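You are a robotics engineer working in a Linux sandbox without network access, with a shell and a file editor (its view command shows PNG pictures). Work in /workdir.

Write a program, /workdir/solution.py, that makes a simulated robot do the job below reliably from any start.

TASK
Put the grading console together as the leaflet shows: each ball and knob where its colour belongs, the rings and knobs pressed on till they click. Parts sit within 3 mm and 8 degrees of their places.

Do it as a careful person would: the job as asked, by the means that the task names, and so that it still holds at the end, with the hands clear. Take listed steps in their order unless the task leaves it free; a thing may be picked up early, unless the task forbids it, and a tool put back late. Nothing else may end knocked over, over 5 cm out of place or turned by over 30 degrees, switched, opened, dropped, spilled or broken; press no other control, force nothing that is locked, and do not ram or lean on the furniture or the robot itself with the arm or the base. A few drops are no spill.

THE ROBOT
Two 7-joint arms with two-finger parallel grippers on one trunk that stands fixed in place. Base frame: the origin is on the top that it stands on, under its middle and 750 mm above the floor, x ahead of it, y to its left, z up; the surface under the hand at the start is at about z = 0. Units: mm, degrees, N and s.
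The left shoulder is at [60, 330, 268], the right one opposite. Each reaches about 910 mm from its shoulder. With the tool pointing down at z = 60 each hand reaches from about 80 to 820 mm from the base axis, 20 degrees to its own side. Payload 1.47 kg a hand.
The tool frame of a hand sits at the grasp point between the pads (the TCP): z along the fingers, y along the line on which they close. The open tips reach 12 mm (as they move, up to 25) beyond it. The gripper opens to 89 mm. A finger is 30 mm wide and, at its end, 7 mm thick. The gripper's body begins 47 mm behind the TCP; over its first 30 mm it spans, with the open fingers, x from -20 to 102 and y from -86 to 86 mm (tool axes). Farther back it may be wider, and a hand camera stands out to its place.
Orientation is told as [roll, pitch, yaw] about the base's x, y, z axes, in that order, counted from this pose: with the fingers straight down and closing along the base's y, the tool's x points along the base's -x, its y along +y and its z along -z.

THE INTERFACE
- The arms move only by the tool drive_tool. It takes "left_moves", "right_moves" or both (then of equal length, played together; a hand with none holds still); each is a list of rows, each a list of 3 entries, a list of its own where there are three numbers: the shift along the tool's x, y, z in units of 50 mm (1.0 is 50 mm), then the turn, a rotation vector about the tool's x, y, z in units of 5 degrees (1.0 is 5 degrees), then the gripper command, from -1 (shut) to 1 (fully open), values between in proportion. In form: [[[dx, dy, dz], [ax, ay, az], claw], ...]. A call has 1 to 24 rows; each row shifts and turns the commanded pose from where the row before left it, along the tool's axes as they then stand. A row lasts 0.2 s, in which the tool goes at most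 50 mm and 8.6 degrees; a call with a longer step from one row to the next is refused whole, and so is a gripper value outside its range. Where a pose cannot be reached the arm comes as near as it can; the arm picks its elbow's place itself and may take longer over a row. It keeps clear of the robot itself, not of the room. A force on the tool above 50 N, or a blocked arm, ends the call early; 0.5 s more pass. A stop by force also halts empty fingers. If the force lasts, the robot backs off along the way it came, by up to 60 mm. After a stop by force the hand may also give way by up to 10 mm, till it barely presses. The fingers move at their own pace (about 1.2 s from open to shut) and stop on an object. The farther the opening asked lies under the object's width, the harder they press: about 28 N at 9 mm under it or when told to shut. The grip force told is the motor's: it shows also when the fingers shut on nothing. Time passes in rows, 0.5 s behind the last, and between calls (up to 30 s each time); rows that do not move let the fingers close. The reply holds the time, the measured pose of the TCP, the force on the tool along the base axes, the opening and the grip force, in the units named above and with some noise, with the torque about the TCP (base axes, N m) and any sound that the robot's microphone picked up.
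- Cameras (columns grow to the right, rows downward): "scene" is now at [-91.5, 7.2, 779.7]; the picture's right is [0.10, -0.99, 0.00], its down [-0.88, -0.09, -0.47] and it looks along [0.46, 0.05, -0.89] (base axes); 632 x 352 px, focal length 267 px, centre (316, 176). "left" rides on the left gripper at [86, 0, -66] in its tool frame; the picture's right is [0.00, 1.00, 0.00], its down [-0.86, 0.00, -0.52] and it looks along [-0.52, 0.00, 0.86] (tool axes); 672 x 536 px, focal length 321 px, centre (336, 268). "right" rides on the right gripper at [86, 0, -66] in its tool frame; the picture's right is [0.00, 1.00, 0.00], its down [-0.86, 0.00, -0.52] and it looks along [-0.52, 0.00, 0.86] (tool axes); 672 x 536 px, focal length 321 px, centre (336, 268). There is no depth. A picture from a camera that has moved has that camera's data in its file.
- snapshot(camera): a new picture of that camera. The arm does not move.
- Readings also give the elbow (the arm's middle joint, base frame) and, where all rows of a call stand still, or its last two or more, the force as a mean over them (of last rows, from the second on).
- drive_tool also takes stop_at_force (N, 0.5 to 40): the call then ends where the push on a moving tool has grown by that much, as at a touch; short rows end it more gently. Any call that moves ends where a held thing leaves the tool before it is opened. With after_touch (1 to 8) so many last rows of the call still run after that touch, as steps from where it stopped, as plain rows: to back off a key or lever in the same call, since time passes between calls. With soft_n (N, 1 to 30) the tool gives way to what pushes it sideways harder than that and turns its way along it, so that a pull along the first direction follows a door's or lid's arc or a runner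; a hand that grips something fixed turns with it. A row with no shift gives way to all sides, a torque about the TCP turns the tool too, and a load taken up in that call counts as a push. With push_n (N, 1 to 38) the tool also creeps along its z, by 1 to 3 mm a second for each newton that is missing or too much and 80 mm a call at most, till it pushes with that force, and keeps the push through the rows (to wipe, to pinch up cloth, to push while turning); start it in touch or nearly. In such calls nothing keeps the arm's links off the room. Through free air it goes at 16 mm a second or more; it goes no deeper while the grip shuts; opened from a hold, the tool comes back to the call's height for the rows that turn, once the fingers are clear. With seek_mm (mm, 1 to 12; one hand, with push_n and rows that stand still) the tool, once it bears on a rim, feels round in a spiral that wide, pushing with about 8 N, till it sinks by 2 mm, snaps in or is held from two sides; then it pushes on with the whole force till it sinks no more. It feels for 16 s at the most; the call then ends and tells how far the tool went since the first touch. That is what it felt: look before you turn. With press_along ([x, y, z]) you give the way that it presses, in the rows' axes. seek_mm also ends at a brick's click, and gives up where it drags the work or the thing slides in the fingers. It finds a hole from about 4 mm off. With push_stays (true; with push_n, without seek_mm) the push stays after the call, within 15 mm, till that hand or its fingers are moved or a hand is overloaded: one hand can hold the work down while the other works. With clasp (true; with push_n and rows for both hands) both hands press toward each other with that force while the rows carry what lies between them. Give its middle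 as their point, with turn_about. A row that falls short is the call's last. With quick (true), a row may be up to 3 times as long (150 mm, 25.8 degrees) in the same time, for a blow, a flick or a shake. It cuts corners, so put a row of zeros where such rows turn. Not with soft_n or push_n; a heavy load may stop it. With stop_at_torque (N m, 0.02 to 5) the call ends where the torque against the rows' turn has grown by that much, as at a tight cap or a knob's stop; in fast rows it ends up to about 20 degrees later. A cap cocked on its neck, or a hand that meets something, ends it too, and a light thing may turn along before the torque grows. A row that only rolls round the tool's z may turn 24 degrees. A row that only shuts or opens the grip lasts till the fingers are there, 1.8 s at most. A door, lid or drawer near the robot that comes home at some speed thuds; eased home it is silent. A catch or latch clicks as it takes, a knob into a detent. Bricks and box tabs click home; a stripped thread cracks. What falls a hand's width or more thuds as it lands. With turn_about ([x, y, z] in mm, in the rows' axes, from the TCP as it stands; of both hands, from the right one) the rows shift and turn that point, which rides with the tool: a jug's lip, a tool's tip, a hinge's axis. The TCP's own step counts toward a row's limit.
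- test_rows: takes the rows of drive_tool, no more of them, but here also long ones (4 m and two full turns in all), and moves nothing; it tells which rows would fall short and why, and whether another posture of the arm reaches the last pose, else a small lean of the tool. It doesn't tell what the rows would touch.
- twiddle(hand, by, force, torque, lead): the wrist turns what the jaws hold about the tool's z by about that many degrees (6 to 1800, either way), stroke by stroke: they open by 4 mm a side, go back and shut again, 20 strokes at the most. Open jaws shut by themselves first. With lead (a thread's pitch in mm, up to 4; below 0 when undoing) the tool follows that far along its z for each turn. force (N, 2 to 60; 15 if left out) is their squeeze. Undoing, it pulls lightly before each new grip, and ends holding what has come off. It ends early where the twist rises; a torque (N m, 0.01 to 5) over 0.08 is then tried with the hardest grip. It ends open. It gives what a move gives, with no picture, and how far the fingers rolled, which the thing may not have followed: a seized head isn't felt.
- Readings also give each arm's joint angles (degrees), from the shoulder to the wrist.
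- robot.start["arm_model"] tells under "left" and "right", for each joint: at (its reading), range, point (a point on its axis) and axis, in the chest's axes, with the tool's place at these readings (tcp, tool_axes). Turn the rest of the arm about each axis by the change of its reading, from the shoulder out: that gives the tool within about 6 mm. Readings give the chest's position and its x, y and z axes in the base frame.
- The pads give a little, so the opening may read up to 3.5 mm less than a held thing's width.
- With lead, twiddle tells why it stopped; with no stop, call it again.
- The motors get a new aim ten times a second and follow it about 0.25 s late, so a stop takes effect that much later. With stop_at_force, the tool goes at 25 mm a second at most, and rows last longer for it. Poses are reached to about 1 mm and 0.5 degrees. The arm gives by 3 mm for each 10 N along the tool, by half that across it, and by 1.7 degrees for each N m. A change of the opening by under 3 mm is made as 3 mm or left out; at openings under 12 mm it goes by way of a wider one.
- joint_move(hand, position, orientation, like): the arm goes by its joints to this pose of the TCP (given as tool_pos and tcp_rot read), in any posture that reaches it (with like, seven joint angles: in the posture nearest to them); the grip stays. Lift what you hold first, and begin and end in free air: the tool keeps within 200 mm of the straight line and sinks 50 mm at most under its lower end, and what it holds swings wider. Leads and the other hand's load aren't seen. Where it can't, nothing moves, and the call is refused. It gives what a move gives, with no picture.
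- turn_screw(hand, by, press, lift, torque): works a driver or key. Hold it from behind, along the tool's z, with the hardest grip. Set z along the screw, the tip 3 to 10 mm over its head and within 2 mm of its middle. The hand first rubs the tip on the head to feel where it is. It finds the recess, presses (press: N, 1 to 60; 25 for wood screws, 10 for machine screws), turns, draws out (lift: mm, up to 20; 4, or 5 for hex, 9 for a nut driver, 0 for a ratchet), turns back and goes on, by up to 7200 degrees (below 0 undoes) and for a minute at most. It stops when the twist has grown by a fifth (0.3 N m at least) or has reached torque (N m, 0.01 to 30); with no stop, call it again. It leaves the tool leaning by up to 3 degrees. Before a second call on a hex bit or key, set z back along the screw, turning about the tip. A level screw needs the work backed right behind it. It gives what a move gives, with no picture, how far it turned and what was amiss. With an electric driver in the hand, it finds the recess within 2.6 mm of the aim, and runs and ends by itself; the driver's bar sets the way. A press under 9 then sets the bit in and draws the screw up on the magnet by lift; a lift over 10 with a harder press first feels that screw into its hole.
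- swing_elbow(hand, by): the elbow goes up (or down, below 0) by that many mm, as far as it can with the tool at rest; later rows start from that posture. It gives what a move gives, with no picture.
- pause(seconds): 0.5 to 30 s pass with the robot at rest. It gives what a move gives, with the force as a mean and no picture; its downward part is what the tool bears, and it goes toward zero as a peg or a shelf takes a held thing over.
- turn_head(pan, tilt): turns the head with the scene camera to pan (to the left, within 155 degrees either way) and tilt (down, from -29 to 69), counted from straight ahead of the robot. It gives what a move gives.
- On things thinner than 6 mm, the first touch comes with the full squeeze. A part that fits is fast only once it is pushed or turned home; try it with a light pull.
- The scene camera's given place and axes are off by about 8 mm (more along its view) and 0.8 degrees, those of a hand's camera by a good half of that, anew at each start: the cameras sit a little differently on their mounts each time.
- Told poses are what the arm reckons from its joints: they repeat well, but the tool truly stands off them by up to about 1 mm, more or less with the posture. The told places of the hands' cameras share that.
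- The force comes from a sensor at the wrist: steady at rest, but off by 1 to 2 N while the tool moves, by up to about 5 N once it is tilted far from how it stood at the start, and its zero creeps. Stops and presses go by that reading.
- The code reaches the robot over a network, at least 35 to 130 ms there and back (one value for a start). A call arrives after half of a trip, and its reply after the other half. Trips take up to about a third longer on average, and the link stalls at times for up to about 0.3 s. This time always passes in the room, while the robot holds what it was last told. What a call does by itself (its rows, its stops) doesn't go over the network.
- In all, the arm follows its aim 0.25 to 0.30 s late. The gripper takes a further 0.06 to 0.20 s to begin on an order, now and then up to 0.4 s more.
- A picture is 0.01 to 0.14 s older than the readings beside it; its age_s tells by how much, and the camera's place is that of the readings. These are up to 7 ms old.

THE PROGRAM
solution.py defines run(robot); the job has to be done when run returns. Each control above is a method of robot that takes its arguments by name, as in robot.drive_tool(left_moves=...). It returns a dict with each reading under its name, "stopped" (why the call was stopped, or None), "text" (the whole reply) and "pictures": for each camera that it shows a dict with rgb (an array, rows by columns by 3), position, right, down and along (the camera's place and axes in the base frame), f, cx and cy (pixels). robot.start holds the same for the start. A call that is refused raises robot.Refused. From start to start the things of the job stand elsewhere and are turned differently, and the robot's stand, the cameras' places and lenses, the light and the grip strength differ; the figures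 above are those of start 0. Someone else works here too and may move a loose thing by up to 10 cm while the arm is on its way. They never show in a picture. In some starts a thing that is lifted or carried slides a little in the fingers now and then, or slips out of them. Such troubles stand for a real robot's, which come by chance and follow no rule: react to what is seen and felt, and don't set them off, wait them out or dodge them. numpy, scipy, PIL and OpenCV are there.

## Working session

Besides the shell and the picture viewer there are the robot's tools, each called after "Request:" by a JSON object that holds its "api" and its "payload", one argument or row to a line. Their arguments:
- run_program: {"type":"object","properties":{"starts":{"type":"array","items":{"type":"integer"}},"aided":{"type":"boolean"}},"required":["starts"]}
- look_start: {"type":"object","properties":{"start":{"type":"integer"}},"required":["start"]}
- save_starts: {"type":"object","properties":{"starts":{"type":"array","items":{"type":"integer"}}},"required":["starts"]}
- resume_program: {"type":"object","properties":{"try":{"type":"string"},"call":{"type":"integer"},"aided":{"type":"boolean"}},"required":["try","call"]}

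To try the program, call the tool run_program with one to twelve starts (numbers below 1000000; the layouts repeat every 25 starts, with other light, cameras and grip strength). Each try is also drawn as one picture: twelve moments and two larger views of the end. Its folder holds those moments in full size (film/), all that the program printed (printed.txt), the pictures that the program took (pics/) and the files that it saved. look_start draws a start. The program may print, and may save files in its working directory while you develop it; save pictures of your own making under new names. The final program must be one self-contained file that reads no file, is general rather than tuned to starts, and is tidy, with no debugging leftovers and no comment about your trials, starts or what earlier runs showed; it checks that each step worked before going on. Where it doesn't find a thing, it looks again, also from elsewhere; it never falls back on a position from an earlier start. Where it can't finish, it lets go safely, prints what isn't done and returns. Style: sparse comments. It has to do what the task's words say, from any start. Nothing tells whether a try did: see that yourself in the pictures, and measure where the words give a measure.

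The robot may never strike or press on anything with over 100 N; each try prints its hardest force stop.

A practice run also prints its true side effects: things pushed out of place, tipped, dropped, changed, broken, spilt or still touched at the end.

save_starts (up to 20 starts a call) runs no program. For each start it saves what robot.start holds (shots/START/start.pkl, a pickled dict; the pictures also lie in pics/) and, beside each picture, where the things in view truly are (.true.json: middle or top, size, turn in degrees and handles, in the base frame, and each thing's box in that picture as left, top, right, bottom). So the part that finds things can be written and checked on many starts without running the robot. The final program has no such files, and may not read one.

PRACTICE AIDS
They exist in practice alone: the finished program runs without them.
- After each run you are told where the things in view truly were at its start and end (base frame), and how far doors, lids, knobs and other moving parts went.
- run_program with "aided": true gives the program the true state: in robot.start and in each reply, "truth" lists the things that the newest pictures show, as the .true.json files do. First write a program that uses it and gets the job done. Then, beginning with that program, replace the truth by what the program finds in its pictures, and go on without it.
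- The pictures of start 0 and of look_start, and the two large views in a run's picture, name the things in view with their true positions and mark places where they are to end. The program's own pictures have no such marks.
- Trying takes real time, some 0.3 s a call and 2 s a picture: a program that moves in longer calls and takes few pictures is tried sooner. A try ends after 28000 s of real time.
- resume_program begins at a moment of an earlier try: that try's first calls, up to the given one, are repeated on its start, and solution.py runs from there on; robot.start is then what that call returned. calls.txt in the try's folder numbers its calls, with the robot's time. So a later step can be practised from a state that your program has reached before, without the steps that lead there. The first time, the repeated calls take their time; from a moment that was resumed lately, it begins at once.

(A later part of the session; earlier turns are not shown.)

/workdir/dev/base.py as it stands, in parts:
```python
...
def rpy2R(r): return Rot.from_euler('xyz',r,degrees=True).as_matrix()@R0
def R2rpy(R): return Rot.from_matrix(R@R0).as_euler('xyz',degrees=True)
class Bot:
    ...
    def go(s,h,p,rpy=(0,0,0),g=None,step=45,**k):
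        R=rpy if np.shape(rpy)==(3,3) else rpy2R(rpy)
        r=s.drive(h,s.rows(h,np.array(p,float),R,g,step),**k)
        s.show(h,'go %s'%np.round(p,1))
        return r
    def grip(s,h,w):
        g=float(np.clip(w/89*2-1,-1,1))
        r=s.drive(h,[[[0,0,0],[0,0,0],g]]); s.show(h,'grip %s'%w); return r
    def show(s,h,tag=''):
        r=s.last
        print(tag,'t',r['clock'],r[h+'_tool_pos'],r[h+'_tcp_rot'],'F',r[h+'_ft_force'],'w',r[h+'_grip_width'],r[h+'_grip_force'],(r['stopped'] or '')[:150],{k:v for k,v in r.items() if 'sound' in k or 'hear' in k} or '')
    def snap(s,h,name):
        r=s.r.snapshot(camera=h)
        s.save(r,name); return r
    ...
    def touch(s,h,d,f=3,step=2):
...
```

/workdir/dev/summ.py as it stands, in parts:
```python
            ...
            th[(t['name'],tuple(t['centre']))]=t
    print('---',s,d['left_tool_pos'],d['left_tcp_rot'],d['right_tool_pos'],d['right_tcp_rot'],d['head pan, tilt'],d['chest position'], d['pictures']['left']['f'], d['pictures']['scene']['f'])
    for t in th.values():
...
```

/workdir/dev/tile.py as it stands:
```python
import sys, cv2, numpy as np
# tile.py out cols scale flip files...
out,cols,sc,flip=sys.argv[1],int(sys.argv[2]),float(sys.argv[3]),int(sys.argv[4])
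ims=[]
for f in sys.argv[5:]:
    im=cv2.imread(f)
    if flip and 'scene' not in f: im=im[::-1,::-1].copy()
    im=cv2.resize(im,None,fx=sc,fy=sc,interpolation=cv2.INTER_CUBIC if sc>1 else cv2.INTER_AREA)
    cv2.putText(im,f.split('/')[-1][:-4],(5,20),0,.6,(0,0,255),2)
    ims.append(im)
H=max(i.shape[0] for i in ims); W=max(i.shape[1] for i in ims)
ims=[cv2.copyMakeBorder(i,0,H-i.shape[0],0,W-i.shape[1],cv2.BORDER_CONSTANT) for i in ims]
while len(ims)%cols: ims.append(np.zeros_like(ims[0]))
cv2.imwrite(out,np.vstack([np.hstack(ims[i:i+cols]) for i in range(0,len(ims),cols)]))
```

```bash
cd /workdir; cut -c1-125 runs/004_start0/printed.txt | grep -v '^touch' | head -48; grep touch runs/004_start0/printed.txt | head -1;  python3 -c "
import pickle
print(pickle.load(open('runs/004_start0/other.pkl','rb'))['state']['text'])
print(pickle.load(open('runs/004_start0/pole.pkl','rb'))['state']['text'])" | grep -v -e left_ -e chest; ls runs/004_start0/pics/*.png | xargs -n1 basename | tr '\n' ' '
```

```text
go [300 330 300] t 2.7 [301.4, 329.6, 300.5] [0.0, 0.0, 0.0] F [-0.1, -0.3, -0.3] w 88.8 0.1  
go [400 -20 160] t 4.5 [400.1, -19.9, 160.0] [0.0, 0.0, 0.0] F [0.2, 0.5, 0.6] w 88.8 0.0  
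go [400 -20 160] t 5.3 [400.2, -19.9, 159.8] [0.0, 0.0, 0.0] F [0.1, 0.2, 0.7] w 88.8 0.1  
go [440 -20 170] t 6.8 [438.7, -20.4, 170.9] [0.0, 25.0, 0.1] F [0.3, 0.0, -0.1] w 88.8 0.0  
go [440 -20 170] t 7.6 [440.9, -19.3, 169.1] [0.0, 25.1, 0.0] F [0.2, -0.1, 0.6] w 88.8 0.0  
go [380 -20 150] t 9.9 [380.5, -20.6, 150.4] [-0.2, 10.1, 49.9] F [0.0, -0.3, 0.4] w 88.8 0.1  
go [380 -20 150] t 10.7 [379.4, -19.5, 149.3] [0.3, 9.8, 49.9] F [0.6, -0.3, 0.5] w 88.8 0.1  
go [350 -10 150] t 14.3 [348.6, -10.3, 150.3] [-0.1, 9.9, 99.9] F [0.5, 0.3, 0.5] w 88.8 0.0  
go [350 -10 150] t 15.1 [348.7, -10.2, 150.3] [-0.2, 10.1, 99.8] F [0.5, 0.5, -0.1] w 88.8 0.1  
go [380 -80 150] t 19.6 [379.8, -80.0, 150.5] [-0.4, 9.9, -50.1] F [0.4, 0.4, -0.1] w 88.8 0.1  
go [380 -80 150] t 20.4 [380.4, -79.7, 149.8] [0.3, 10.0, -50.0] F [0.5, -0.3, 0.2] w 88.8 0.2  
go [ 370 -120  110] t 22.5 [369.9, -120.1, 109.7] [-0.2, -0.1, 0.3] F [0.7, 0.0, 0.0] w 88.8 0.0  
go [ 370 -120  110] t 23.3 [370.0, -120.2, 109.5] [0.4, 0.0, -0.3] F [0.6, 0.1, 0.2] w 88.8 0.1  
go [370  80 110] t 25.1 [369.6, 80.6, 110.2] [-0.3, 0.0, 0.1] F [0.5, 0.0, 0.5] w 88.8 0.0  
go [370  80 110] t 25.9 [369.8, 79.9, 109.8] [-0.1, -0.1, 0.1] F [0.2, 0.0, 0.5] w 88.8 0.1  
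go [330 -20 120] t 27.1 [330.1, -20.9, 119.4] [0.4, -14.9, -0.3] F [0.3, 0.4, 0.4] w 88.8 0.1  
go [330 -20 120] t 27.9 [330.2, -19.8, 120.2] [-0.2, -14.9, 0.4] F [0.2, -0.1, 0.4] w 88.8 0.0  
go [340 -70 100] t 29.1 [339.8, -70.2, 99.6] [0.3, 0.1, -0.3] F [0.3, -0.4, 0.4] w 29.5 1.5  
grip 0 t 29.9 [339.5, -69.8, 100.5] [0.3, 0.2, -0.3] F [0.0, 0.2, 0.1] w 0.0 23.0  
   rest t 34.8 [340.1, -70.1, 71.6] [0.3, 0.2, -0.3] F [0.1, -0.6, 0.2] w 0.0 23.0  
go [340 -70 100] t 35.6 [339.2, -69.4, 100.4] [-0.1, -0.4, 0.2] F [0.6, -0.2, 0.4] w 0.0 23.0  
go [405 -20 100] t 36.6 [406.0, -20.3, 99.5] [-0.3, 0.2, 0.3] F [0.9, 0.2, 0.5] w 0.0 22.7  
   rest t 40.2 [405.5, -20.4, 85.8] [-0.2, 0.1, 0.2] F [0.4, -0.1, 0.2] w 0.0 22.7  
go [405 -20 100] t 41.0 [405.2, -20.6, 99.5] [-0.2, 0.1, -0.3] F [0.3, -0.2, 0.5] w 0.0 22.4  
go [345 -20 100] t 42.1 [344.9, -19.7, 100.2] [0.4, 0.0, -0.2] F [0.3, 0.3, 0.1] w 0.0 23.3  
   rest t 47.2 [344.9, -19.4, 71.7] [0.3, 0.2, -0.2] F [-0.1, -0.1, 0.3] w 0.0 22.7  
go [345 -20 120] t 48.3 [344.1, -19.7, 121.0] [0.0, -0.3, 0.1] F [0.4, 0.1, 0.5] w 0.0 23.0  
go [ 350 -450  120] t 50.9 [351.0, -450.4, 119.3] [0.2, 0.0, 0.2] F [0.4, -0.3, 0.0] w 0.0 22.6  
go [ 350 -450   40] t 51.9 [350.0, -449.9, 40.4] [-0.4, 0.3, 0.1] F [0.2, -0.3, 0.4] w 0.0 22.7  
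grip 0 t 52.7 [350.1, -449.6, 40.5] [-0.4, 0.1, 0.1] F [0.4, -0.1, 0.4] w 0.0 22.4  
   rest t 56.5 [350.7, -449.9, 24.6] [-0.4, 0.1, 0.1] F [0.3, 0.3, 0.6] w 0.0 23.0  
go [ 350 -450   35] t 57.3 [349.5, -450.0, 34.7] [0.1, 0.1, 0.1] F [0.8, 0.1, 0.2] w 0.0 23.0  
grip 22 t 58.8 [349.4, -450.0, 34.8] [0.1, 0.2, -0.4] F [0.3, -0.1, 0.2] w 22.0 0.1  
   rest t 61.9 [349.6, -450.4, 25.3] [0.1, 0.2, -0.4] F [-0.2, -0.4, 0.5] w 22.0 0.0  
go [ 350 -450   35] t 62.7 [350.2, -449.7, 35.0] [0.0, 0.0, 0.1] F [0.3, 0.2, -0.1] w 22.0 0.0  
grip 32 t 63.9 [350.1, -449.7, 35.1] [0.0, 0.0, 0.1] F [0.7, -0.2, 0.1] w 32.0 0.0  
   rest t 67.1 [350.3, -449.6, 24.9] [0.0, 0.0, 0.1] F [0.2, 0.0, 0.3] w 32.0 0.2  
go [ 350 -450   35] t 67.9 [349.6, -450.2, 35.2] [0.0, 0.0, 0.2] F [0.3, 0.0, 0.4] w 32.0 0.1  
grip 40 t 68.9 [349.7, -450.2, 35.1] [0.0, 0.0, 0.1] F [0.2, 0.2, 0.2] w 40.0 0.1  
   rest t 72.3 [350.2, -450.2, 24.3] [0.0, 0.0, 0.1] F [0.2, -0.3, 0.3] w 40.0 0.1  
go [ 350 -450   35] t 73.3 [349.5, -449.9, 34.8] [0.0, 0.0, 0.1] F [0.2, 0.1, 0.2] w 40.0 0.1  
grip 50 t 74.2 [349.4, -449.6, 34.7] [0.0, 0.0, 0.1] F [0.1, 0.2, 0.2] w 50.0 0.1  
   rest t 77.7 [349.5, -450.0, 23.0] [0.0, 0.0, 0.1] F [0.2, -0.1, 0.5] w 50.0 0.1  
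go [ 350 -450   35] t 78.5 [349.7, -449.6, 34.9] [0.0, -0.1, 0.1] F [0.4, 0.0, 0.0] w 50.0 0.1  
grip 60 t 79.7 [349.6, -449.6, 34.7] [0.0, 0.0, 0.1] F [0.2, 0.2, -0.1] w 60.0 0.0  
   rest t 83.2 [350.1, -450.5, 21.3] [0.0, 0.0, 0.1] F [0.2, -0.1, 0.4] w 60.0 0.1  
go [ 350 -450   35] t 84.1 [349.7, -449.8, 35.2] [-0.1, -0.1, -0.3] F [0.0, -0.2, 0.2] w 60.0 0.1  
grip 70 t 85.3 [349.7, -449.8, 35.4] [-0.1, -0.1, -0.4] F [-0.2, -0.3, 0.4] w 70.0 0.0  
touch t 33.7 [340.1, -70.1, 71.6] [0.3, 0.2, -0.3] F [-0.5, -0.7, 0.9] w 0.0 22.8 stopped in row 16 (right hand): the force on the tool changed by as much as was asked; the commanded pose now lies on the row's line, as far along as  
clock: 111.6
right_tool_pos: [206.5, -92.9, 200.2]
right_tcp_rot: [-0.6, -1.7, 126.2]
right_ft_force: [0.1, -0.2, 0.5]
right_wrist_torque: [0.02, 0.01, 0.0]
right_grip_width: 88.8
right_grip_force: 0.0
right_joint angles: [-12.3, 117.9, 137.5, 145.2, -67.0, 137.4, -175.4]
right_elbow: [338.2, -354.9, 165.2]
left joints allow a turn about the tool's z of: [70.0, -360.0]
head pan, tilt: [6.0, 62.3]
clock: 108.6
right_tool_pos: [200.1, -100.2, 199.7]
right_tcp_rot: [-0.1, 0.3, 129.0]
right_ft_force: [0.2, 0.0, 0.2]
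right_wrist_torque: [0.0, 0.03, 0.0]
right_grip_width: 88.8
right_grip_force: 0.0
right_joint angles: [-10.5, 117.8, 138.1, 145.4, -65.0, 139.5, -175.1]
right_elbow: [338.9, -345.9, 166.0]
right hand out of reach, approached as far as the arm can: row 2 (row 2: joint 2, 7 at its end (1 is at the shoulder); short by 1.0 mm and 6.0 degrees)
right joints allow a turn about the tool's z of: [360.0, 0.0]
head pan, tilt: [6.0, 62.3]
000_left.png 000_right.png 000_scene.png 005_right.png 008_right.png 012_right.png 015_right.png 019_right.png 022_right.png 026_right.png 029_right.png 041_right.png 046_right.png 052_right.png 058_right.png 064_right.png 070_right.png 076_right.png 082_right.png 088_right.png 094_right.png 100_right.png 109_right.png 112_right.png 115_right.png 117_scene.png 
```

View /workdir/runs/004_start0/film.png

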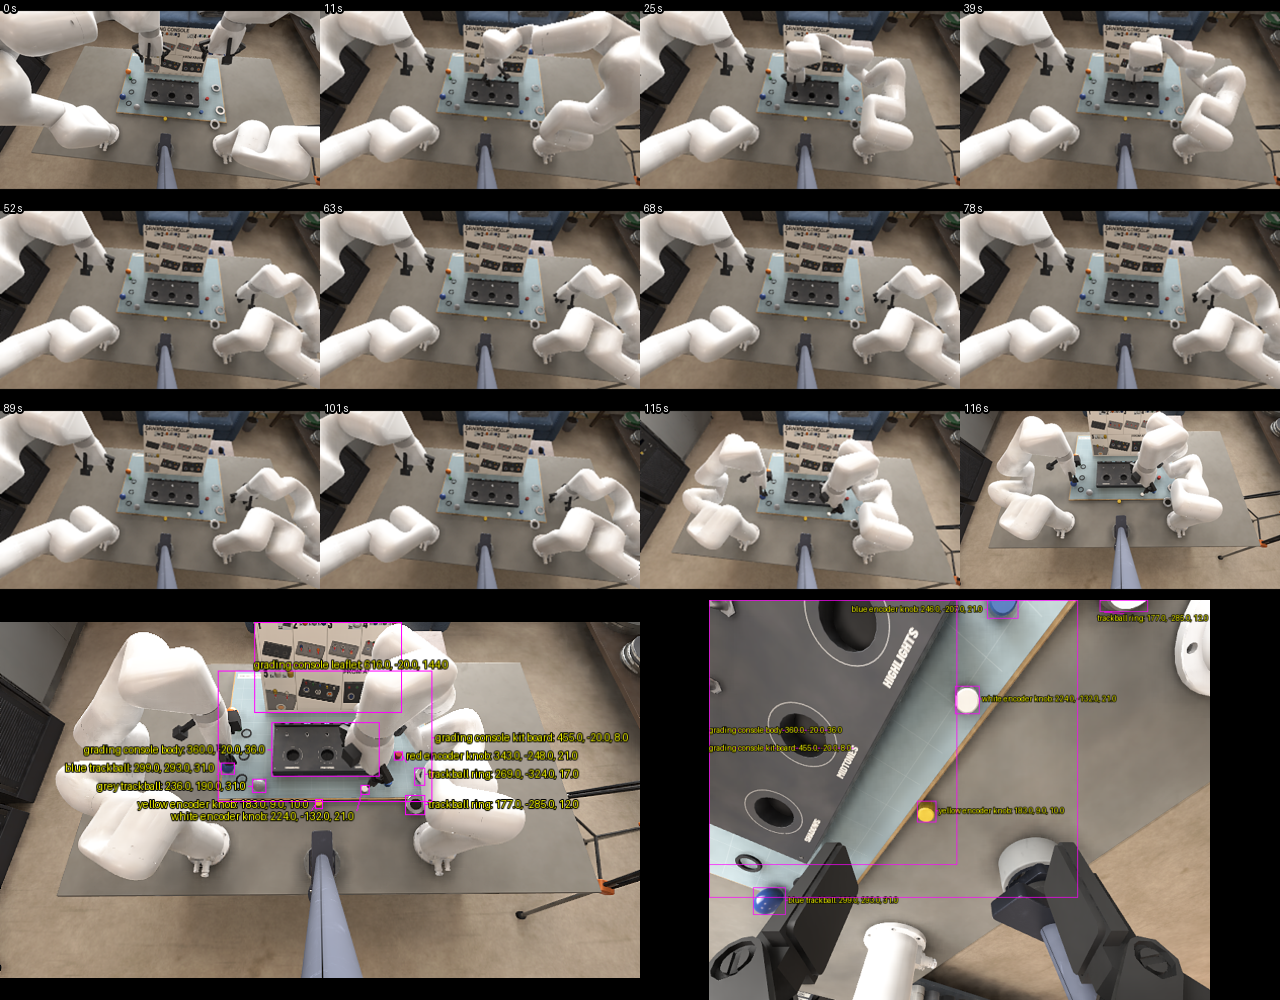

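```bash
cd /workdir; P=runs/004_start0/pics; python3 dev/tile.py dev/t.png 3 0.9 1 $P/008_right.png $P/015_right.png $P/041_right.png $P/058_right.png $P/109_right.png $P/117_scene.png
```

```text
(no output)
```

View /workdir/dev/t.png

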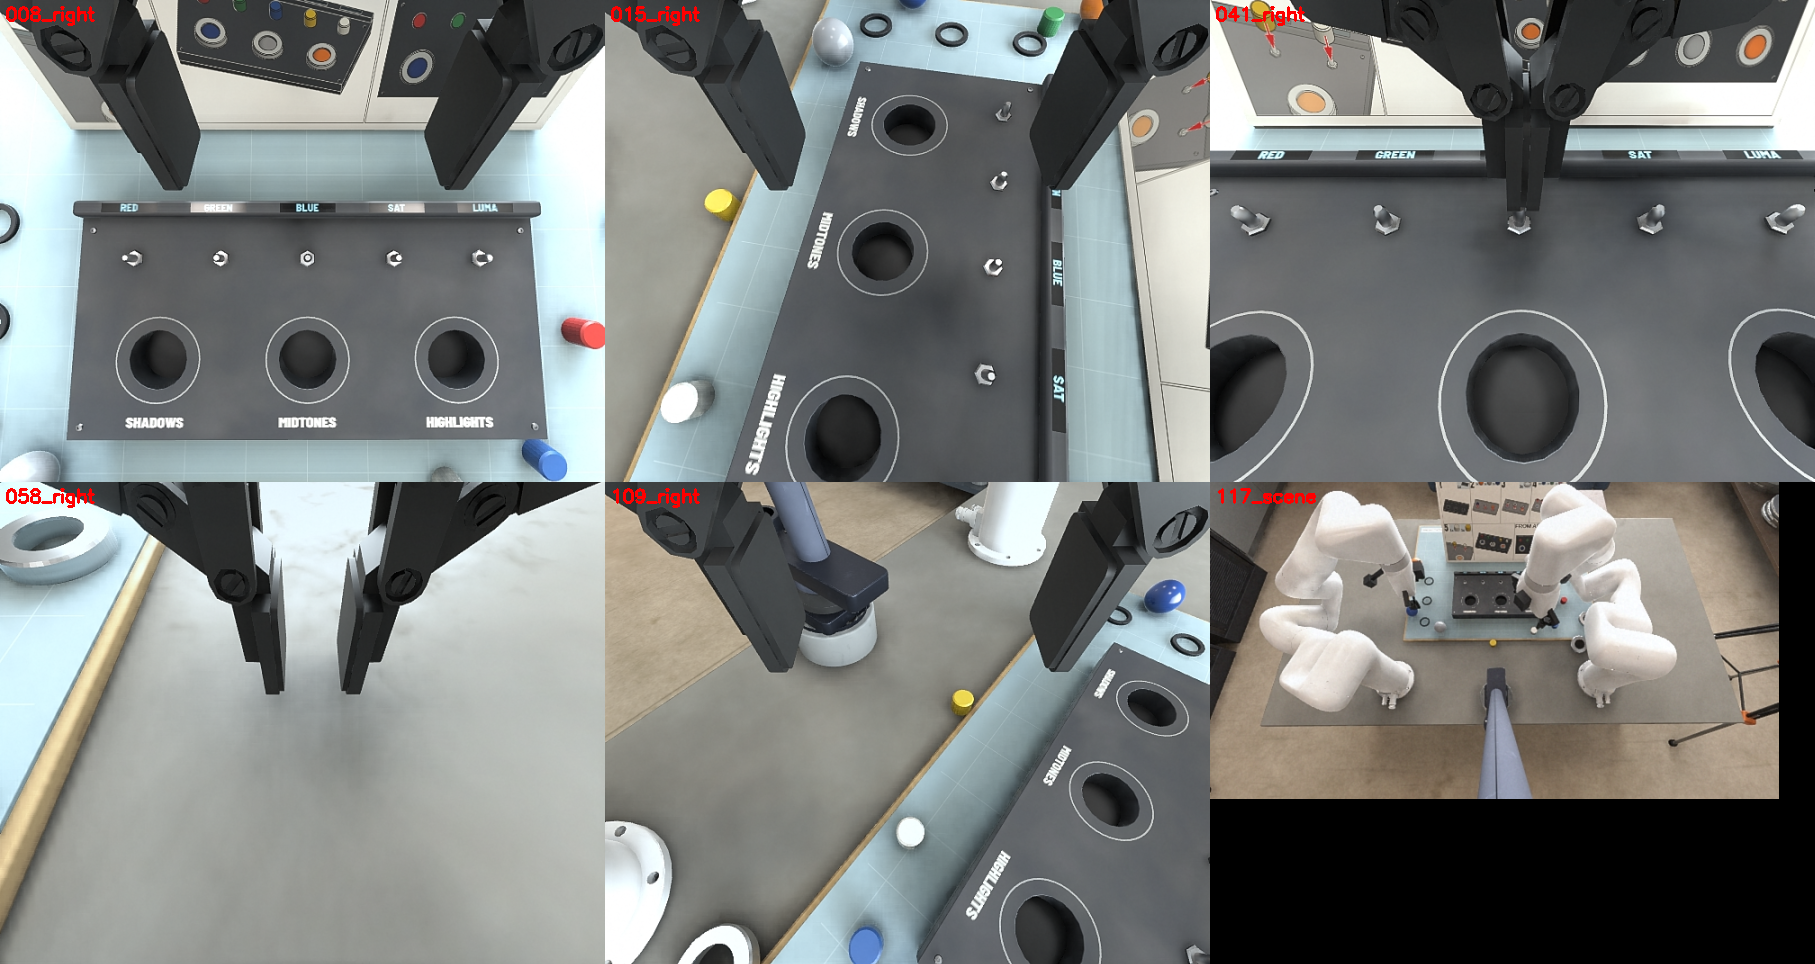

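```bash
cd /workdir; cat > dev/geo.py <<'E'
import sys; sys.path.insert(0,'dev')
from base import *
from scipy.optimize import least_squares
from scipy.ndimage import map_coordinates
V=[pickle.load(open(f'runs/004_start0/v{i}.pkl','rb')) for i in range(8)]
def cam(v,x):
    p=v['pictures']['right']; R=np.array([p['right'],p['down'],p['along']]).T
    u,_,vt=np.linalg.svd(R); R=u@vt
    return p['position']+R@x[:3], R@Rot.from_rotvec(x[3:6],degrees=True).as_matrix(), p['f']*(1+x[6]), x[7]
def proj(c,P):
    q=(P-c[0])@c[1]; u=q[...,:2]/q[...,2:]
    u=u*(1+c[3]*(u**2).sum(-1,keepdims=True))
    return u*c[2]+[335.5,267.5]
def ortho(v,c,z,x0,x1,y0,y1,s):
    X,Y=np.meshgrid(np.arange(x1,x0,-s),np.arange(y1,y0,-s),indexing='ij')
    uv=proj(c,np.stack([X,Y,0*X+z],-1)).astype(np.float32)
    return cv2.remap(v['pictures']['right']['rgb'],uv[...,0],uv[...,1],cv2.INTER_CUBIC)[...,::-1]
if __name__=='__main__':
    for v in V[:2]:
        p=v['pictures']['right']; st=v['state']; R=rpy2R(st['right_tcp_rot'])
        print(R.T@(p['position']-st['right_tool_pos']),R.T@p['along'],p['age_s'])
    x=np.zeros(8); g=np.array([335,-20,100,30.5,47.])
    a=np.linspace(0,2*np.pi,48,endpoint=False)
    def pts(g,dr=0):
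        return np.concatenate([np.stack([g[0]+(g[3]+dr)*np.cos(a),g[1]+k*g[2]+(g[3]+dr)*np.sin(a),0*a+g[4]],-1) for k in (-1,0,1)])
    cv2.imwrite('dev/t.png',ortho(V[1],cam(V[1],x),47,260,460,-200,160,.25))
    for it,rng in enumerate([9,6,3,2,2]):
        obs=[]
        for v in V:
            c=cam(v,x); im=v['pictures']['right']['rgb'].astype(float).mean(2)
            d=np.arange(-rng,rng+.01,.1)
            uv=np.stack([proj(c,pts(g,k)) for k in d],1)
            pr=map_coordinates(im,[uv[...,1],uv[...,0]],order=3,cval=0)
            k=pr.argmax(1); ok=(pr.max(1)>np.median(pr,1)+25)&(k>2)&(k<len(d)-3)&(pr.min(1)>0)
            obs.append((ok,uv[np.arange(len(k)),k]))
        def res(q,sep=False):
            out=[]
            for v,(ok,uv) in zip(V,obs):
                c=cam(v,q[:8]); A=proj(c,pts(q[8:])); 
                ray=np.c_[(uv-[335.5,267.5])/c[2],np.ones(len(uv))]
                ray[:,:2]/=(1+c[3]*(ray[:,:2]**2).sum(1,keepdims=True))
                ray=ray@c[1].T; P=c[0]+ray*((q[12]-c[0][2])/ray[:,2:])
                C=np.repeat([[q[8],q[9]+k*q[10]] for k in (-1,0,1)],48,0)
                out.append((np.linalg.norm(P[:,:2]-C,axis=1)-q[11])[ok])
            return out if sep else np.r_[np.concatenate(out),q[6:8]*(1000 if it<3 else 0),(q[12]-47)*(10 if it<4 else 0)]
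        q=least_squares(res,np.r_[x,g],loss='soft_l1',f_scale=.3).x; x,g=q[:8],q[8:]
        print(np.round(x,3),np.round(g,2),[(len(r),round(float(np.median(abs(r))),2)) for r in res(q,True)])
    pickle.dump(x,open('dev/x004.pkl','wb'))
    cv2.imwrite('dev/t.png',ortho(V[1],cam(V[1],x),47,260,460,-200,160,.25))
E
python3 dev/geo.py
```

```text
[ 86.6  -1.1 -66.3] [-5.171e-01  2.000e-04  8.559e-01] 0.022
[ 86.83614841  -1.1        -66.32754578] [-5.17995312e-01 -4.00000000e-04  8.55447635e-01] 0.043
[ 5.254e+00  4.048e+00  2.823e+00  3.780e-01 -4.680e-01 -5.300e-02
  0.000e+00 -1.000e-03] [330.51 -20.7  107.74  29.86  47.02] [(100, 0.42), (99, 0.17), (101, 0.17), (117, 0.15), (61, 0.59), (53, 0.39), (72, 0.25), (92, 0.55)]
[ 5.026  3.716  2.631  0.293 -0.277 -0.088 -0.    -0.   ] [330.05 -20.7  108.24  30.    46.98] [(144, 0.4), (144, 0.16), (117, 0.23), (129, 0.21), (96, 0.28), (96, 0.16), (89, 0.21), (144, 0.33)]
[ 5.036  3.711  2.608  0.293 -0.281 -0.09  -0.    -0.   ] [330.05 -20.71 108.23  29.99  46.99] [(144, 0.39), (144, 0.18), (116, 0.2), (130, 0.2), (96, 0.3), (96, 0.19), (91, 0.2), (144, 0.3)]
[ 5.038e+00  3.694e+00  3.008e+00  2.910e-01 -2.790e-01 -8.700e-02
 -2.000e-03 -1.000e-03] [330.04 -20.69 108.24  29.99  47.  ] [(144, 0.41), (144, 0.15), (116, 0.19), (130, 0.21), (96, 0.28), (96, 0.2), (93, 0.23), (144, 0.31)]
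[ 5.012e+00  3.615e+00  3.019e+00  2.770e-01 -2.720e-01 -8.700e-02
 -2.000e-03 -1.000e-03] [330.04 -20.7  108.24  29.99  46.92] [(144, 0.41), (144, 0.15), (116, 0.2), (130, 0.2), (96, 0.3), (96, 0.2), (93, 0.2), (144, 0.31)]
```

View /workdir/dev/t.png

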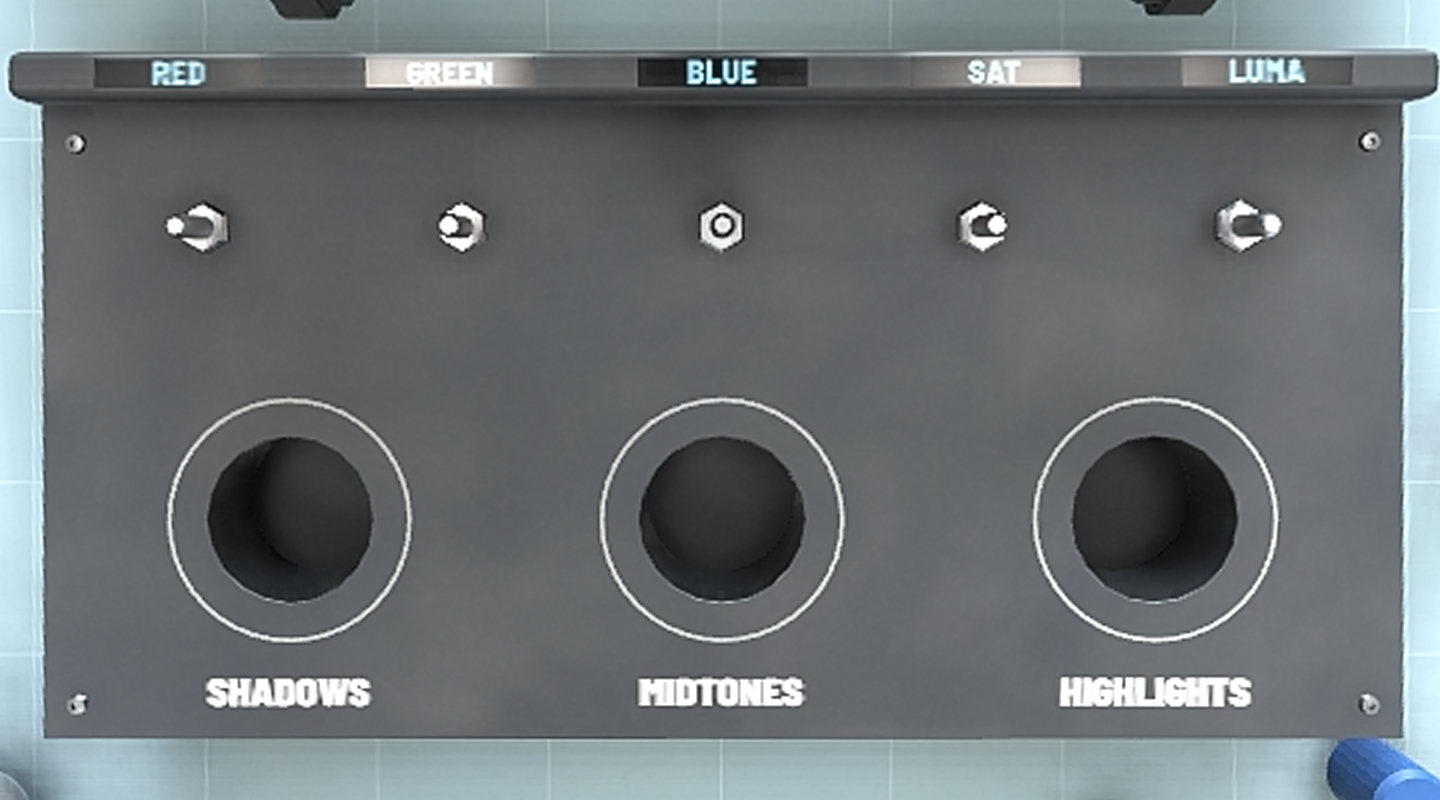

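```bash
cd /workdir; cat >> dev/base.py <<'E'
    def jm(s,h,p,rpy=(0,0,0),j3=0):
        R=rpy if np.shape(rpy)==(3,3) else rpy2R(rpy)
        q=Kin(s.r.start,h).ik(np.array(p,float),R,j3)
        t0=s.last['clock']
        try:
            s.last=s.r.joint_move(hand=h,position=[float(v) for v in p],orientation=R2rpy(R).tolist(),like=q.tolist())
        except s.r.Refused as e:
            print('REFUSED',p,rpy,np.round(q),e); return None
        s.show(h,'jm %s'%np.round(p,1)); print('     dt %.1f'%(s.last['clock']-t0),np.round(q),np.round(s.last[h+'_joint angles']-q,1))
        return s.last
    def say(s):
        print('   TEXT:',' | '.join(l for l in s.last['text'].split('\n') if not l.startswith(('left_','right_','chest','head','clock')) and 'joints allow' not in l)[:400])
def tip(w): return np.sqrt(55**2-((w-19.3)/2)**2)-29.75
class Kin:
    def __init__(s,start,h):
        m=start['arm_model'][h]; c=np.array(start['chest position'])
        s.at=np.array(m['at']); s.pt=np.array(m['point'])+c; s.ax=np.array(m['axis']); s.ax/=np.linalg.norm(s.ax,axis=1)[:,None]
        s.tcp=np.array(m['tcp'])+c; s.R=np.array(m['tool_axes']).T; s.rng=np.array(m['range'])
    def fk(s,q):
        Rs=Rot.from_rotvec(s.ax*(q-s.at)[:,None],degrees=True).as_matrix()
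        R=np.eye(3); t=np.zeros(3); P=[];A=[]
        for i in range(7):
            P.append(R@s.pt[i]+t); A.append(R@s.ax[i])
            t=t+R@(s.pt[i]-Rs[i]@s.pt[i]); R=R@Rs[i]
        return R@s.tcp+t,R@s.R,np.array(P),np.array(A)
    def ik(s,p,R,j3=0):
        d=p-s.pt[0]; q=np.array([np.degrees(np.arctan2(d[1],d[0]))*s.ax[0,2],0,j3,125,0,55,0.])
        _,Rq,_,A=s.fk(q); q[6]=np.degrees(np.arctan2(np.cross(Rq[:,0],R[:,0])@A[6],Rq[:,0]@R[:,0]))
        free=[0,1,3,4,5,6]
        for _ in range(60):
            pq,Rq,P,A=s.fk(q); e=np.r_[p-pq,200*Rot.from_matrix(R@Rq.T).as_rotvec()]
            if np.linalg.norm(e)<.05: break
            J=np.c_[np.cross(A,pq-P),200*A].T[:,free]
            dq=np.degrees(np.linalg.solve(J.T@J+25*np.eye(6),J.T@e)); q[free]+=dq*min(1,20/abs(dq).max())
        q[6]=(q[6]+180)%360-180
        return q
E
cat > dev/k.py <<'E'
import sys; sys.path.insert(0,'dev')
from base import *
st=pickle.load(open('shots/0/start.pkl','rb'))
for h in ['left','right']:
    k=Kin(st,h)
    for p,o in [([330,88,80],[0,0,0]),([330,88,80],[0,0,90]),([236,190,31],[0,0,0]),([54,-201,20],[0,0,0]),([403,-150,80],[0,0,0]),([403,-150,80],[0,0,180]),([400,-20,200],[0,30,0]),([250,-20,30],[0,60,0]),([250,-20,30],[0,60,90]),([250,-20,30],[0,60,-90]),([250,-20,30],[0,60,180])]:
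        t=time.time(); q=k.ik(np.array(p,float),rpy2R(o)); f=k.fk(q)
        print(h,p,o,np.round(q),np.round(np.linalg.norm(f[0]-p),1),np.round(f[2][3]),np.round(f[2][4]),round(time.time()-t,3))
k=Kin(st,'right'); f=k.fk(np.array([-12.3, 117.9, 137.5, 145.2, -67.0, 137.4, -175.4])); print(f[0],R2rpy(f[1]))
E
python3 dev/k.py
```

```text
left [330, 88, 80] [0, 0, 0] [  42.   -5.    0.  150.   -0.   35. -138.] 0.0 [ 81. 311. 564.] [273. 139. 327.] 0.007
left [330, 88, 80] [0, 0, 90] [ 42.  -5.   0. 150.  -0.  35. -48.] 0.0 [ 81. 311. 564.] [273. 139. 327.] 0.002
left [236, 190, 31] [0, 0, 0] [  38.  -22.    0.  178.   -0.   24. -142.] 0.0 [ 12. 368. 560.] [177. 237. 278.] 0.005
left [54, -201, 20] [0, 0, 0] [ 91.  30.   0. 114.  -0.  36. -89.] 0.0 [ 58. 140. 497.] [  55. -125.  267.] 0.003
left [403, -150, 80] [0, 0, 0] [  54.   32.    0.   97.   -0.   50. -126.] 0.0 [177. 166. 487.] [359. -88. 327.] 0.004
left [403, -150, 80] [0, 0, 180] [54. 32.  0. 97. -0. 50. 54.] 0.0 [177. 166. 487.] [359. -88. 327.] 0.004
left [400, -20, 200] [0, 30, 0] [  37.   24.    0.   90.   18.   91. -147.] 0.0 [193. 229. 514.] [468.  22. 445.] 0.004
left [250, -20, 30] [0, 60, 0] [  41.   41.    0.  105.   35.   87. -158.] 0.0 [235. 177. 454.] [428.   8. 215.] 0.004
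left [250, -20, 30] [0, 60, 90] [  44.   12.    0.  158.  129.   53. -171.] 0.0 [142. 250. 543.] [238. 156. 218.] 0.006
left [250, -20, 30] [0, 60, -90] [ 72.  51.   0.  85. -16. 102. 167.] 0.0 [141.  82. 411.] [ 233. -197.  218.] 0.003
left [250, -20, 30] [0, 60, 180] [ 88.  21.   0. 142. -83.  61. 161.] 0.0 [ 66. 175. 522.] [ 72.   5. 216.] 0.003
right [330, 88, 80] [0, 0, 0] [  57.   17.    0.  121.   -0.   41. -123.] 0.0 [ 134. -215.  532.] [289.  24. 327.] 0.002
right [330, 88, 80] [0, 0, 90] [ 57.  17.   0. 121.  -0.  41. 147.] 0.0 [ 134. -215.  532.] [289.  24. 327.] 0.002
right [236, 190, 31] [0, 0, 0] [  71.   31.    0.  110.   -0.   40. -109.] 0.0 [ 122. -145.  493.] [212. 118. 278.] 0.002
right [54, -201, 20] [0, 0, 0] [ 93. -99.   0. 203.  -0.  76. -87.] 0.1 [  73. -627.  274.] [  57. -277.  267.] 0.024
right [403, -150, 80] [0, 0, 0] [  28.   -0.    0.  145.   -0.   35. -152.] 0.0 [ 104. -307.  561.] [ 336. -185.  327.] 0.002
right [403, -150, 80] [0, 0, 180] [ 28.  -0.   0. 145.  -0.  35.  28.] 0.0 [ 104. -307.  561.] [ 336. -185.  327.] 0.002
right [400, -20, 200] [0, 30, 0] [  34.   19.    0.   96.   16.   90. -150.] 0.0 [ 182. -248.  527.] [466. -58. 447.] 0.002
right [250, -20, 30] [0, 60, 0] [  38.   38.    0.  111.   32.   86. -161.] 0.0 [ 234. -194.  467.] [428. -44. 216.] 0.003
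right [250, -20, 30] [0, 60, 90] [ 70.  45.   0.  97. -17.  96. 168.] 0.0 [ 142. -100.  439.] [234. 157. 218.] 0.002
right [250, -20, 30] [0, 60, -90] [  37.   10.    0.  162.  123.   56. -173.] 0.0 [ 142. -269.  548.] [ 240. -196.  219.] 0.005
right [250, -20, 30] [0, 60, 180] [ 87.  17.   0. 150. -85.  60. 165.] 0.0 [  66. -194.  533.] [ 73. -40. 217.] 0.004
[206.20217859 -92.41775492 200.45200675] [ -0.6173735   -1.78911178 126.13950459]
```

```bash
cd /workdir; cat dev/base.py > solution.py; cat >> solution.py <<'E'
def run(robot):
    b=Bot(robot); L='left'; H='right'
    b.jm(H,[300,-330,250],[0,0,20])
    b.jm(L,[300,200,250],[0,0,0])
    b.jm(L,[299,293,140],[0,0,-60]); b.grip(L,62); b.snap(L,'ballpre')
    b.go(L,[299,293,31-6+tip(40)],[0,0,-60]); b.grip(L,25); b.snap(L,'ballheld')
    b.go(L,[299,293,130],[0,0,-60])
    b.jm(L,[330,88,120],[0,0,0]); b.snap(L,'ballover')
    b.go(L,[330,88,47+8+tip(40)]); b.touch(L,[0,0,-12]); b.grip(L,50); b.say(); b.go(L,[330,88,120]); b.snap(L,'ballin')
    b.grip(L,0); b.touch(L,[0,0,-60]); b.go(L,[330,88,150])
    b.jm(L,[250,480,250],[0,0,20])
    b.jm(H,[432,-313,120],[0,0,-30]); b.grip(H,76)
    b.go(H,[432,-313,11+2+tip(59)],[0,0,-30]); b.grip(H,45); b.snap(H,'ringheld')
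    b.go(H,[432,-313,130],[0,0,-30]); b.jm(H,[330,88,120]); b.snap(H,'ringover')
    b.go(H,[330,88,47+12+2+tip(59)]); b.snap(H,'ringnear'); b.touch(H,[0,0,-16]); b.say(); b.snap(H,'ringtouch')
    for f in [8,12,16,20,25,30]:
        b.last=robot.drive_tool(right_moves=[[[0,0,0],[0,0,0],b.g[H]]]*6,push_n=f); b.show(H,'push %d'%f); b.say()
        if 'click' in b.last['text']: break
    b.grip(H,72); b.go(H,[330,88,120]); b.snap(H,'ringon')
    for k,(p,y,off) in enumerate([([343,-248],110,0),([246,-207],-20,1.5),([224,-132],-150,3)]):
        b.jm(H,p+[120],[0,0,0]); b.grip(H,40)
        b.go(H,p+[11+4+tip(22)]); b.grip(H,10); b.snap(H,'knobheld%d'%k)
        b.go(H,p+[130]); b.jm(H,[403+off,y,120]); b.go(H,[403+off,y,61+4+4+tip(22)]); b.snap(H,'knobover%d'%k)
        b.touch(H,[0,0,-18]); b.say(); b.snap(H,'knobtouch%d'%k)
        for f in [8,12,16,20,25]:
            b.last=robot.drive_tool(right_moves=[[[0,0,0],[0,0,0],b.g[H]]]*6,push_n=f,**({'seek_mm':5} if k==2 else {})); b.show(H,'push %d'%f); b.say()
            if 'click' in b.last['text']: break
        b.grip(H,36); b.go(H,[403,y,125]); b.snap(H,'knobon%d'%k)
    b.jm(H,[300,-100,200],[0,0,0]); b.grip(H,22)
    b.jm(L,[300,130,150],[0,0,0]); b.jm(L,[330,100,200],[0,0,-90]); b.go(L,[330,100,200],rpy2R([0,-55,-90])); b.snap(L,'other')
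    b.jm(H,[300,-100,200],[0,0,-90]); b.snap(L,'other2'); b.grip(H,89); b.snap(L,'other3')
E
```

```text
(no output)
```

Request:
{"api": "run_program", "payload": {
  "starts": [0]
}}

```text
start 0: the program ran to its end; ended at 209 s after 114 calls; force stops 0; side effects: none; picture: runs/005_start0/film.png
truly, at the start (base frame, mm): blue trackball middle [299.0, 293.0, 31.0], turned -171.0 degrees; grey trackball middle [236.0, 190.0, 31.0], turned 89.0 degrees; orange trackball middle [503.0, 299.0, 31.0], turned -107.0 degrees; trackball ring middle [177.0, -285.0, 12.0], turned -141.0 degrees; trackball ring middle [269.0, -324.0, 17.0], turned 89.0 degrees; trackball ring middle [432.0, -313.0, 17.0], turned -24.0 degrees; red encoder knob middle [343.0, -248.0, 21.0], turned -164.0 degrees; green encoder knob middle [454.0, 277.0, 21.0], turned 5.0 degrees; blue encoder knob middle [246.0, -207.0, 21.0], turned 80.0 degrees; yellow encoder knob middle [183.0, 9.0, 10.0], turned -90.0 degrees; white encoder knob middle [224.0, -132.0, 21.0], turned -88.0 degrees; grading console body middle [360.0, -20.0, 36.0], turned -90.0 degrees; grading console kit board middle [455.0, -20.0, 8.0], turned -90.0 degrees; grading console leaflet middle [616.0, -20.0, 144.0], turned -90.0 degrees
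truly, at the end (base frame, mm): blue trackball middle [330.0, 89.0, 45.0], turned -112.0 degrees; grey trackball middle [236.0, 190.0, 31.0], turned 89.0 degrees; trackball ring middle [177.0, -285.0, 12.0], turned -141.0 degrees; trackball ring middle [269.0, -324.0, 17.0], turned 89.0 degrees; trackball ring middle [331.0, 89.0, 54.0], turned 14.0 degrees; red encoder knob middle [419.0, 116.0, 58.0], turned -40.0 degrees; blue encoder knob middle [418.0, -21.0, 58.0], turned 90.0 degrees; yellow encoder knob middle [183.0, 9.0, 10.0], turned -90.0 degrees; white encoder knob middle [403.0, -148.0, 60.0], turned -85.0 degrees; grading console body middle [360.0, -20.0, 36.0], turned -90.0 degrees; grading console kit board middle [455.0, -20.0, 8.0], turned -90.0 degrees; grading console leaflet middle [616.0, -20.0, 144.0], turned -90.0 degrees
gain, or is held from two sides; the commanded pose is now the measured one {'heard': 'snap'}
   TEXT: the right tool went since the first touch: [-0.7, -0.7, -1.2] | heard: snap | stopped in row 6 (right hand): it sank and bears again, or is held from two sides; the commanded pose is now the measured one
push 16 t 160.3 [402.1, -147.5, 78.4] [0.5, -1.9, -0.2] F [0.8, -0.6, 0.7] w 22.0 27.7 stopped in row 6 (right hand): it sank and bears again, or is held from two sides; the commanded pose is now the measured one 
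   TEXT: the right tool went since the first touch: [-0.1, 0.2, -0.2] | stopped in row 6 (right hand): it sank and bears again, or is held from two sides; the commanded pose is now the measured one
push 20 t 177.3 [402.3, -147.6, 78.0] [0.7, -2.1, -3.7] F [4.7, 1.4, 1.4] w 21.5 27.9  
   TEXT: the right tool went since the first touch: [0.0, 0.0, -0.5]
push 25 t 184.8 [402.2, -147.5, 77.6] [0.6, -2.6, -3.1] F [0.9, -0.1, 0.1] w 21.5 27.6 stopped in row 6 (right hand): it sank and bears again, or is held from two sides; the commanded pose is now the measured one 
   TEXT: the right tool went since the first touch: [-0.1, 0.1, -0.3] | stopped in row 6 (right hand): it sank and bears again, or is held from two sides; the commanded pose is now the measured one
grip 36 t 186.0 [402.3, -147.4, 77.6] [0.5, -2.6, -3.1] F [0.3, 0.1, 0.5] w 36.0 0.1  
go [ 403 -150  125] t 187.0 [402.2, -150.5, 124.5] [0.2, 0.1, -0.1] F [0.1, -0.2, 0.2] w 35.5 0.0  
jm [ 300 -100  200] t 188.2 [300.3, -99.8, 200.1] [0.2, -0.1, -0.1] F [0.5, -0.3, 0.3] w 35.5 0.1  
     dt 1.2 [  44.  -25.    0.  146.   -0.   59. -136.] [ 0.1 -0.2 -0.1  0.2  0.  -0.2  0. ]
grip 22 t 189.4 [300.2, -99.8, 200.2] [0.2, 0.0, -0.1] F [0.0, 0.0, 0.0] w 21.5 0.1  
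jm [300 130 150] t 196.1 [299.9, 129.6, 150.2] [0.0, 0.0, 0.1] F [0.0, -0.2, 0.1] w 0.0 22.9  
     dt 6.7 [  40.  -25.    0.  155.   -0.   50. -140.] [ 1.4 -0.  -1.4 -0.  -0.8  0.   0.8]
jm [330 100 200] t 202.1 [330.1, 99.8, 199.7] [0.0, 0.0, -90.0] F [-0.1, 0.1, 0.2] w 0.0 22.3  
     dt 6.0 [ 40. -20.   0. 142.  -0.  58. 130.] [-1.9  0.1  1.8  0.   0.7 -0.1 -0.5]
go [330 100 200] t 204.1 [329.7, 99.7, 200.1] [0.3, -55.0, -90.1] F [-1.0, -0.1, 0.5] w 0.0 22.8  
jm [ 300 -100  200] t 206.8 [299.9, -99.7, 199.9] [-0.1, 0.1, -90.0] F [0.3, -0.6, 0.0] w 21.5 0.1  
     dt 2.7 [ 44. -25.   0. 146.  -0.  59. -46.] [-1.8  0.   1.7 -0.   1.  -0.  -0.7]
grip 89 t 208.7 [299.9, -99.7, 199.9] [-0.1, 0.1, -90.0] F [0.1, -0.6, -0.1] w 88.8 0.0
```

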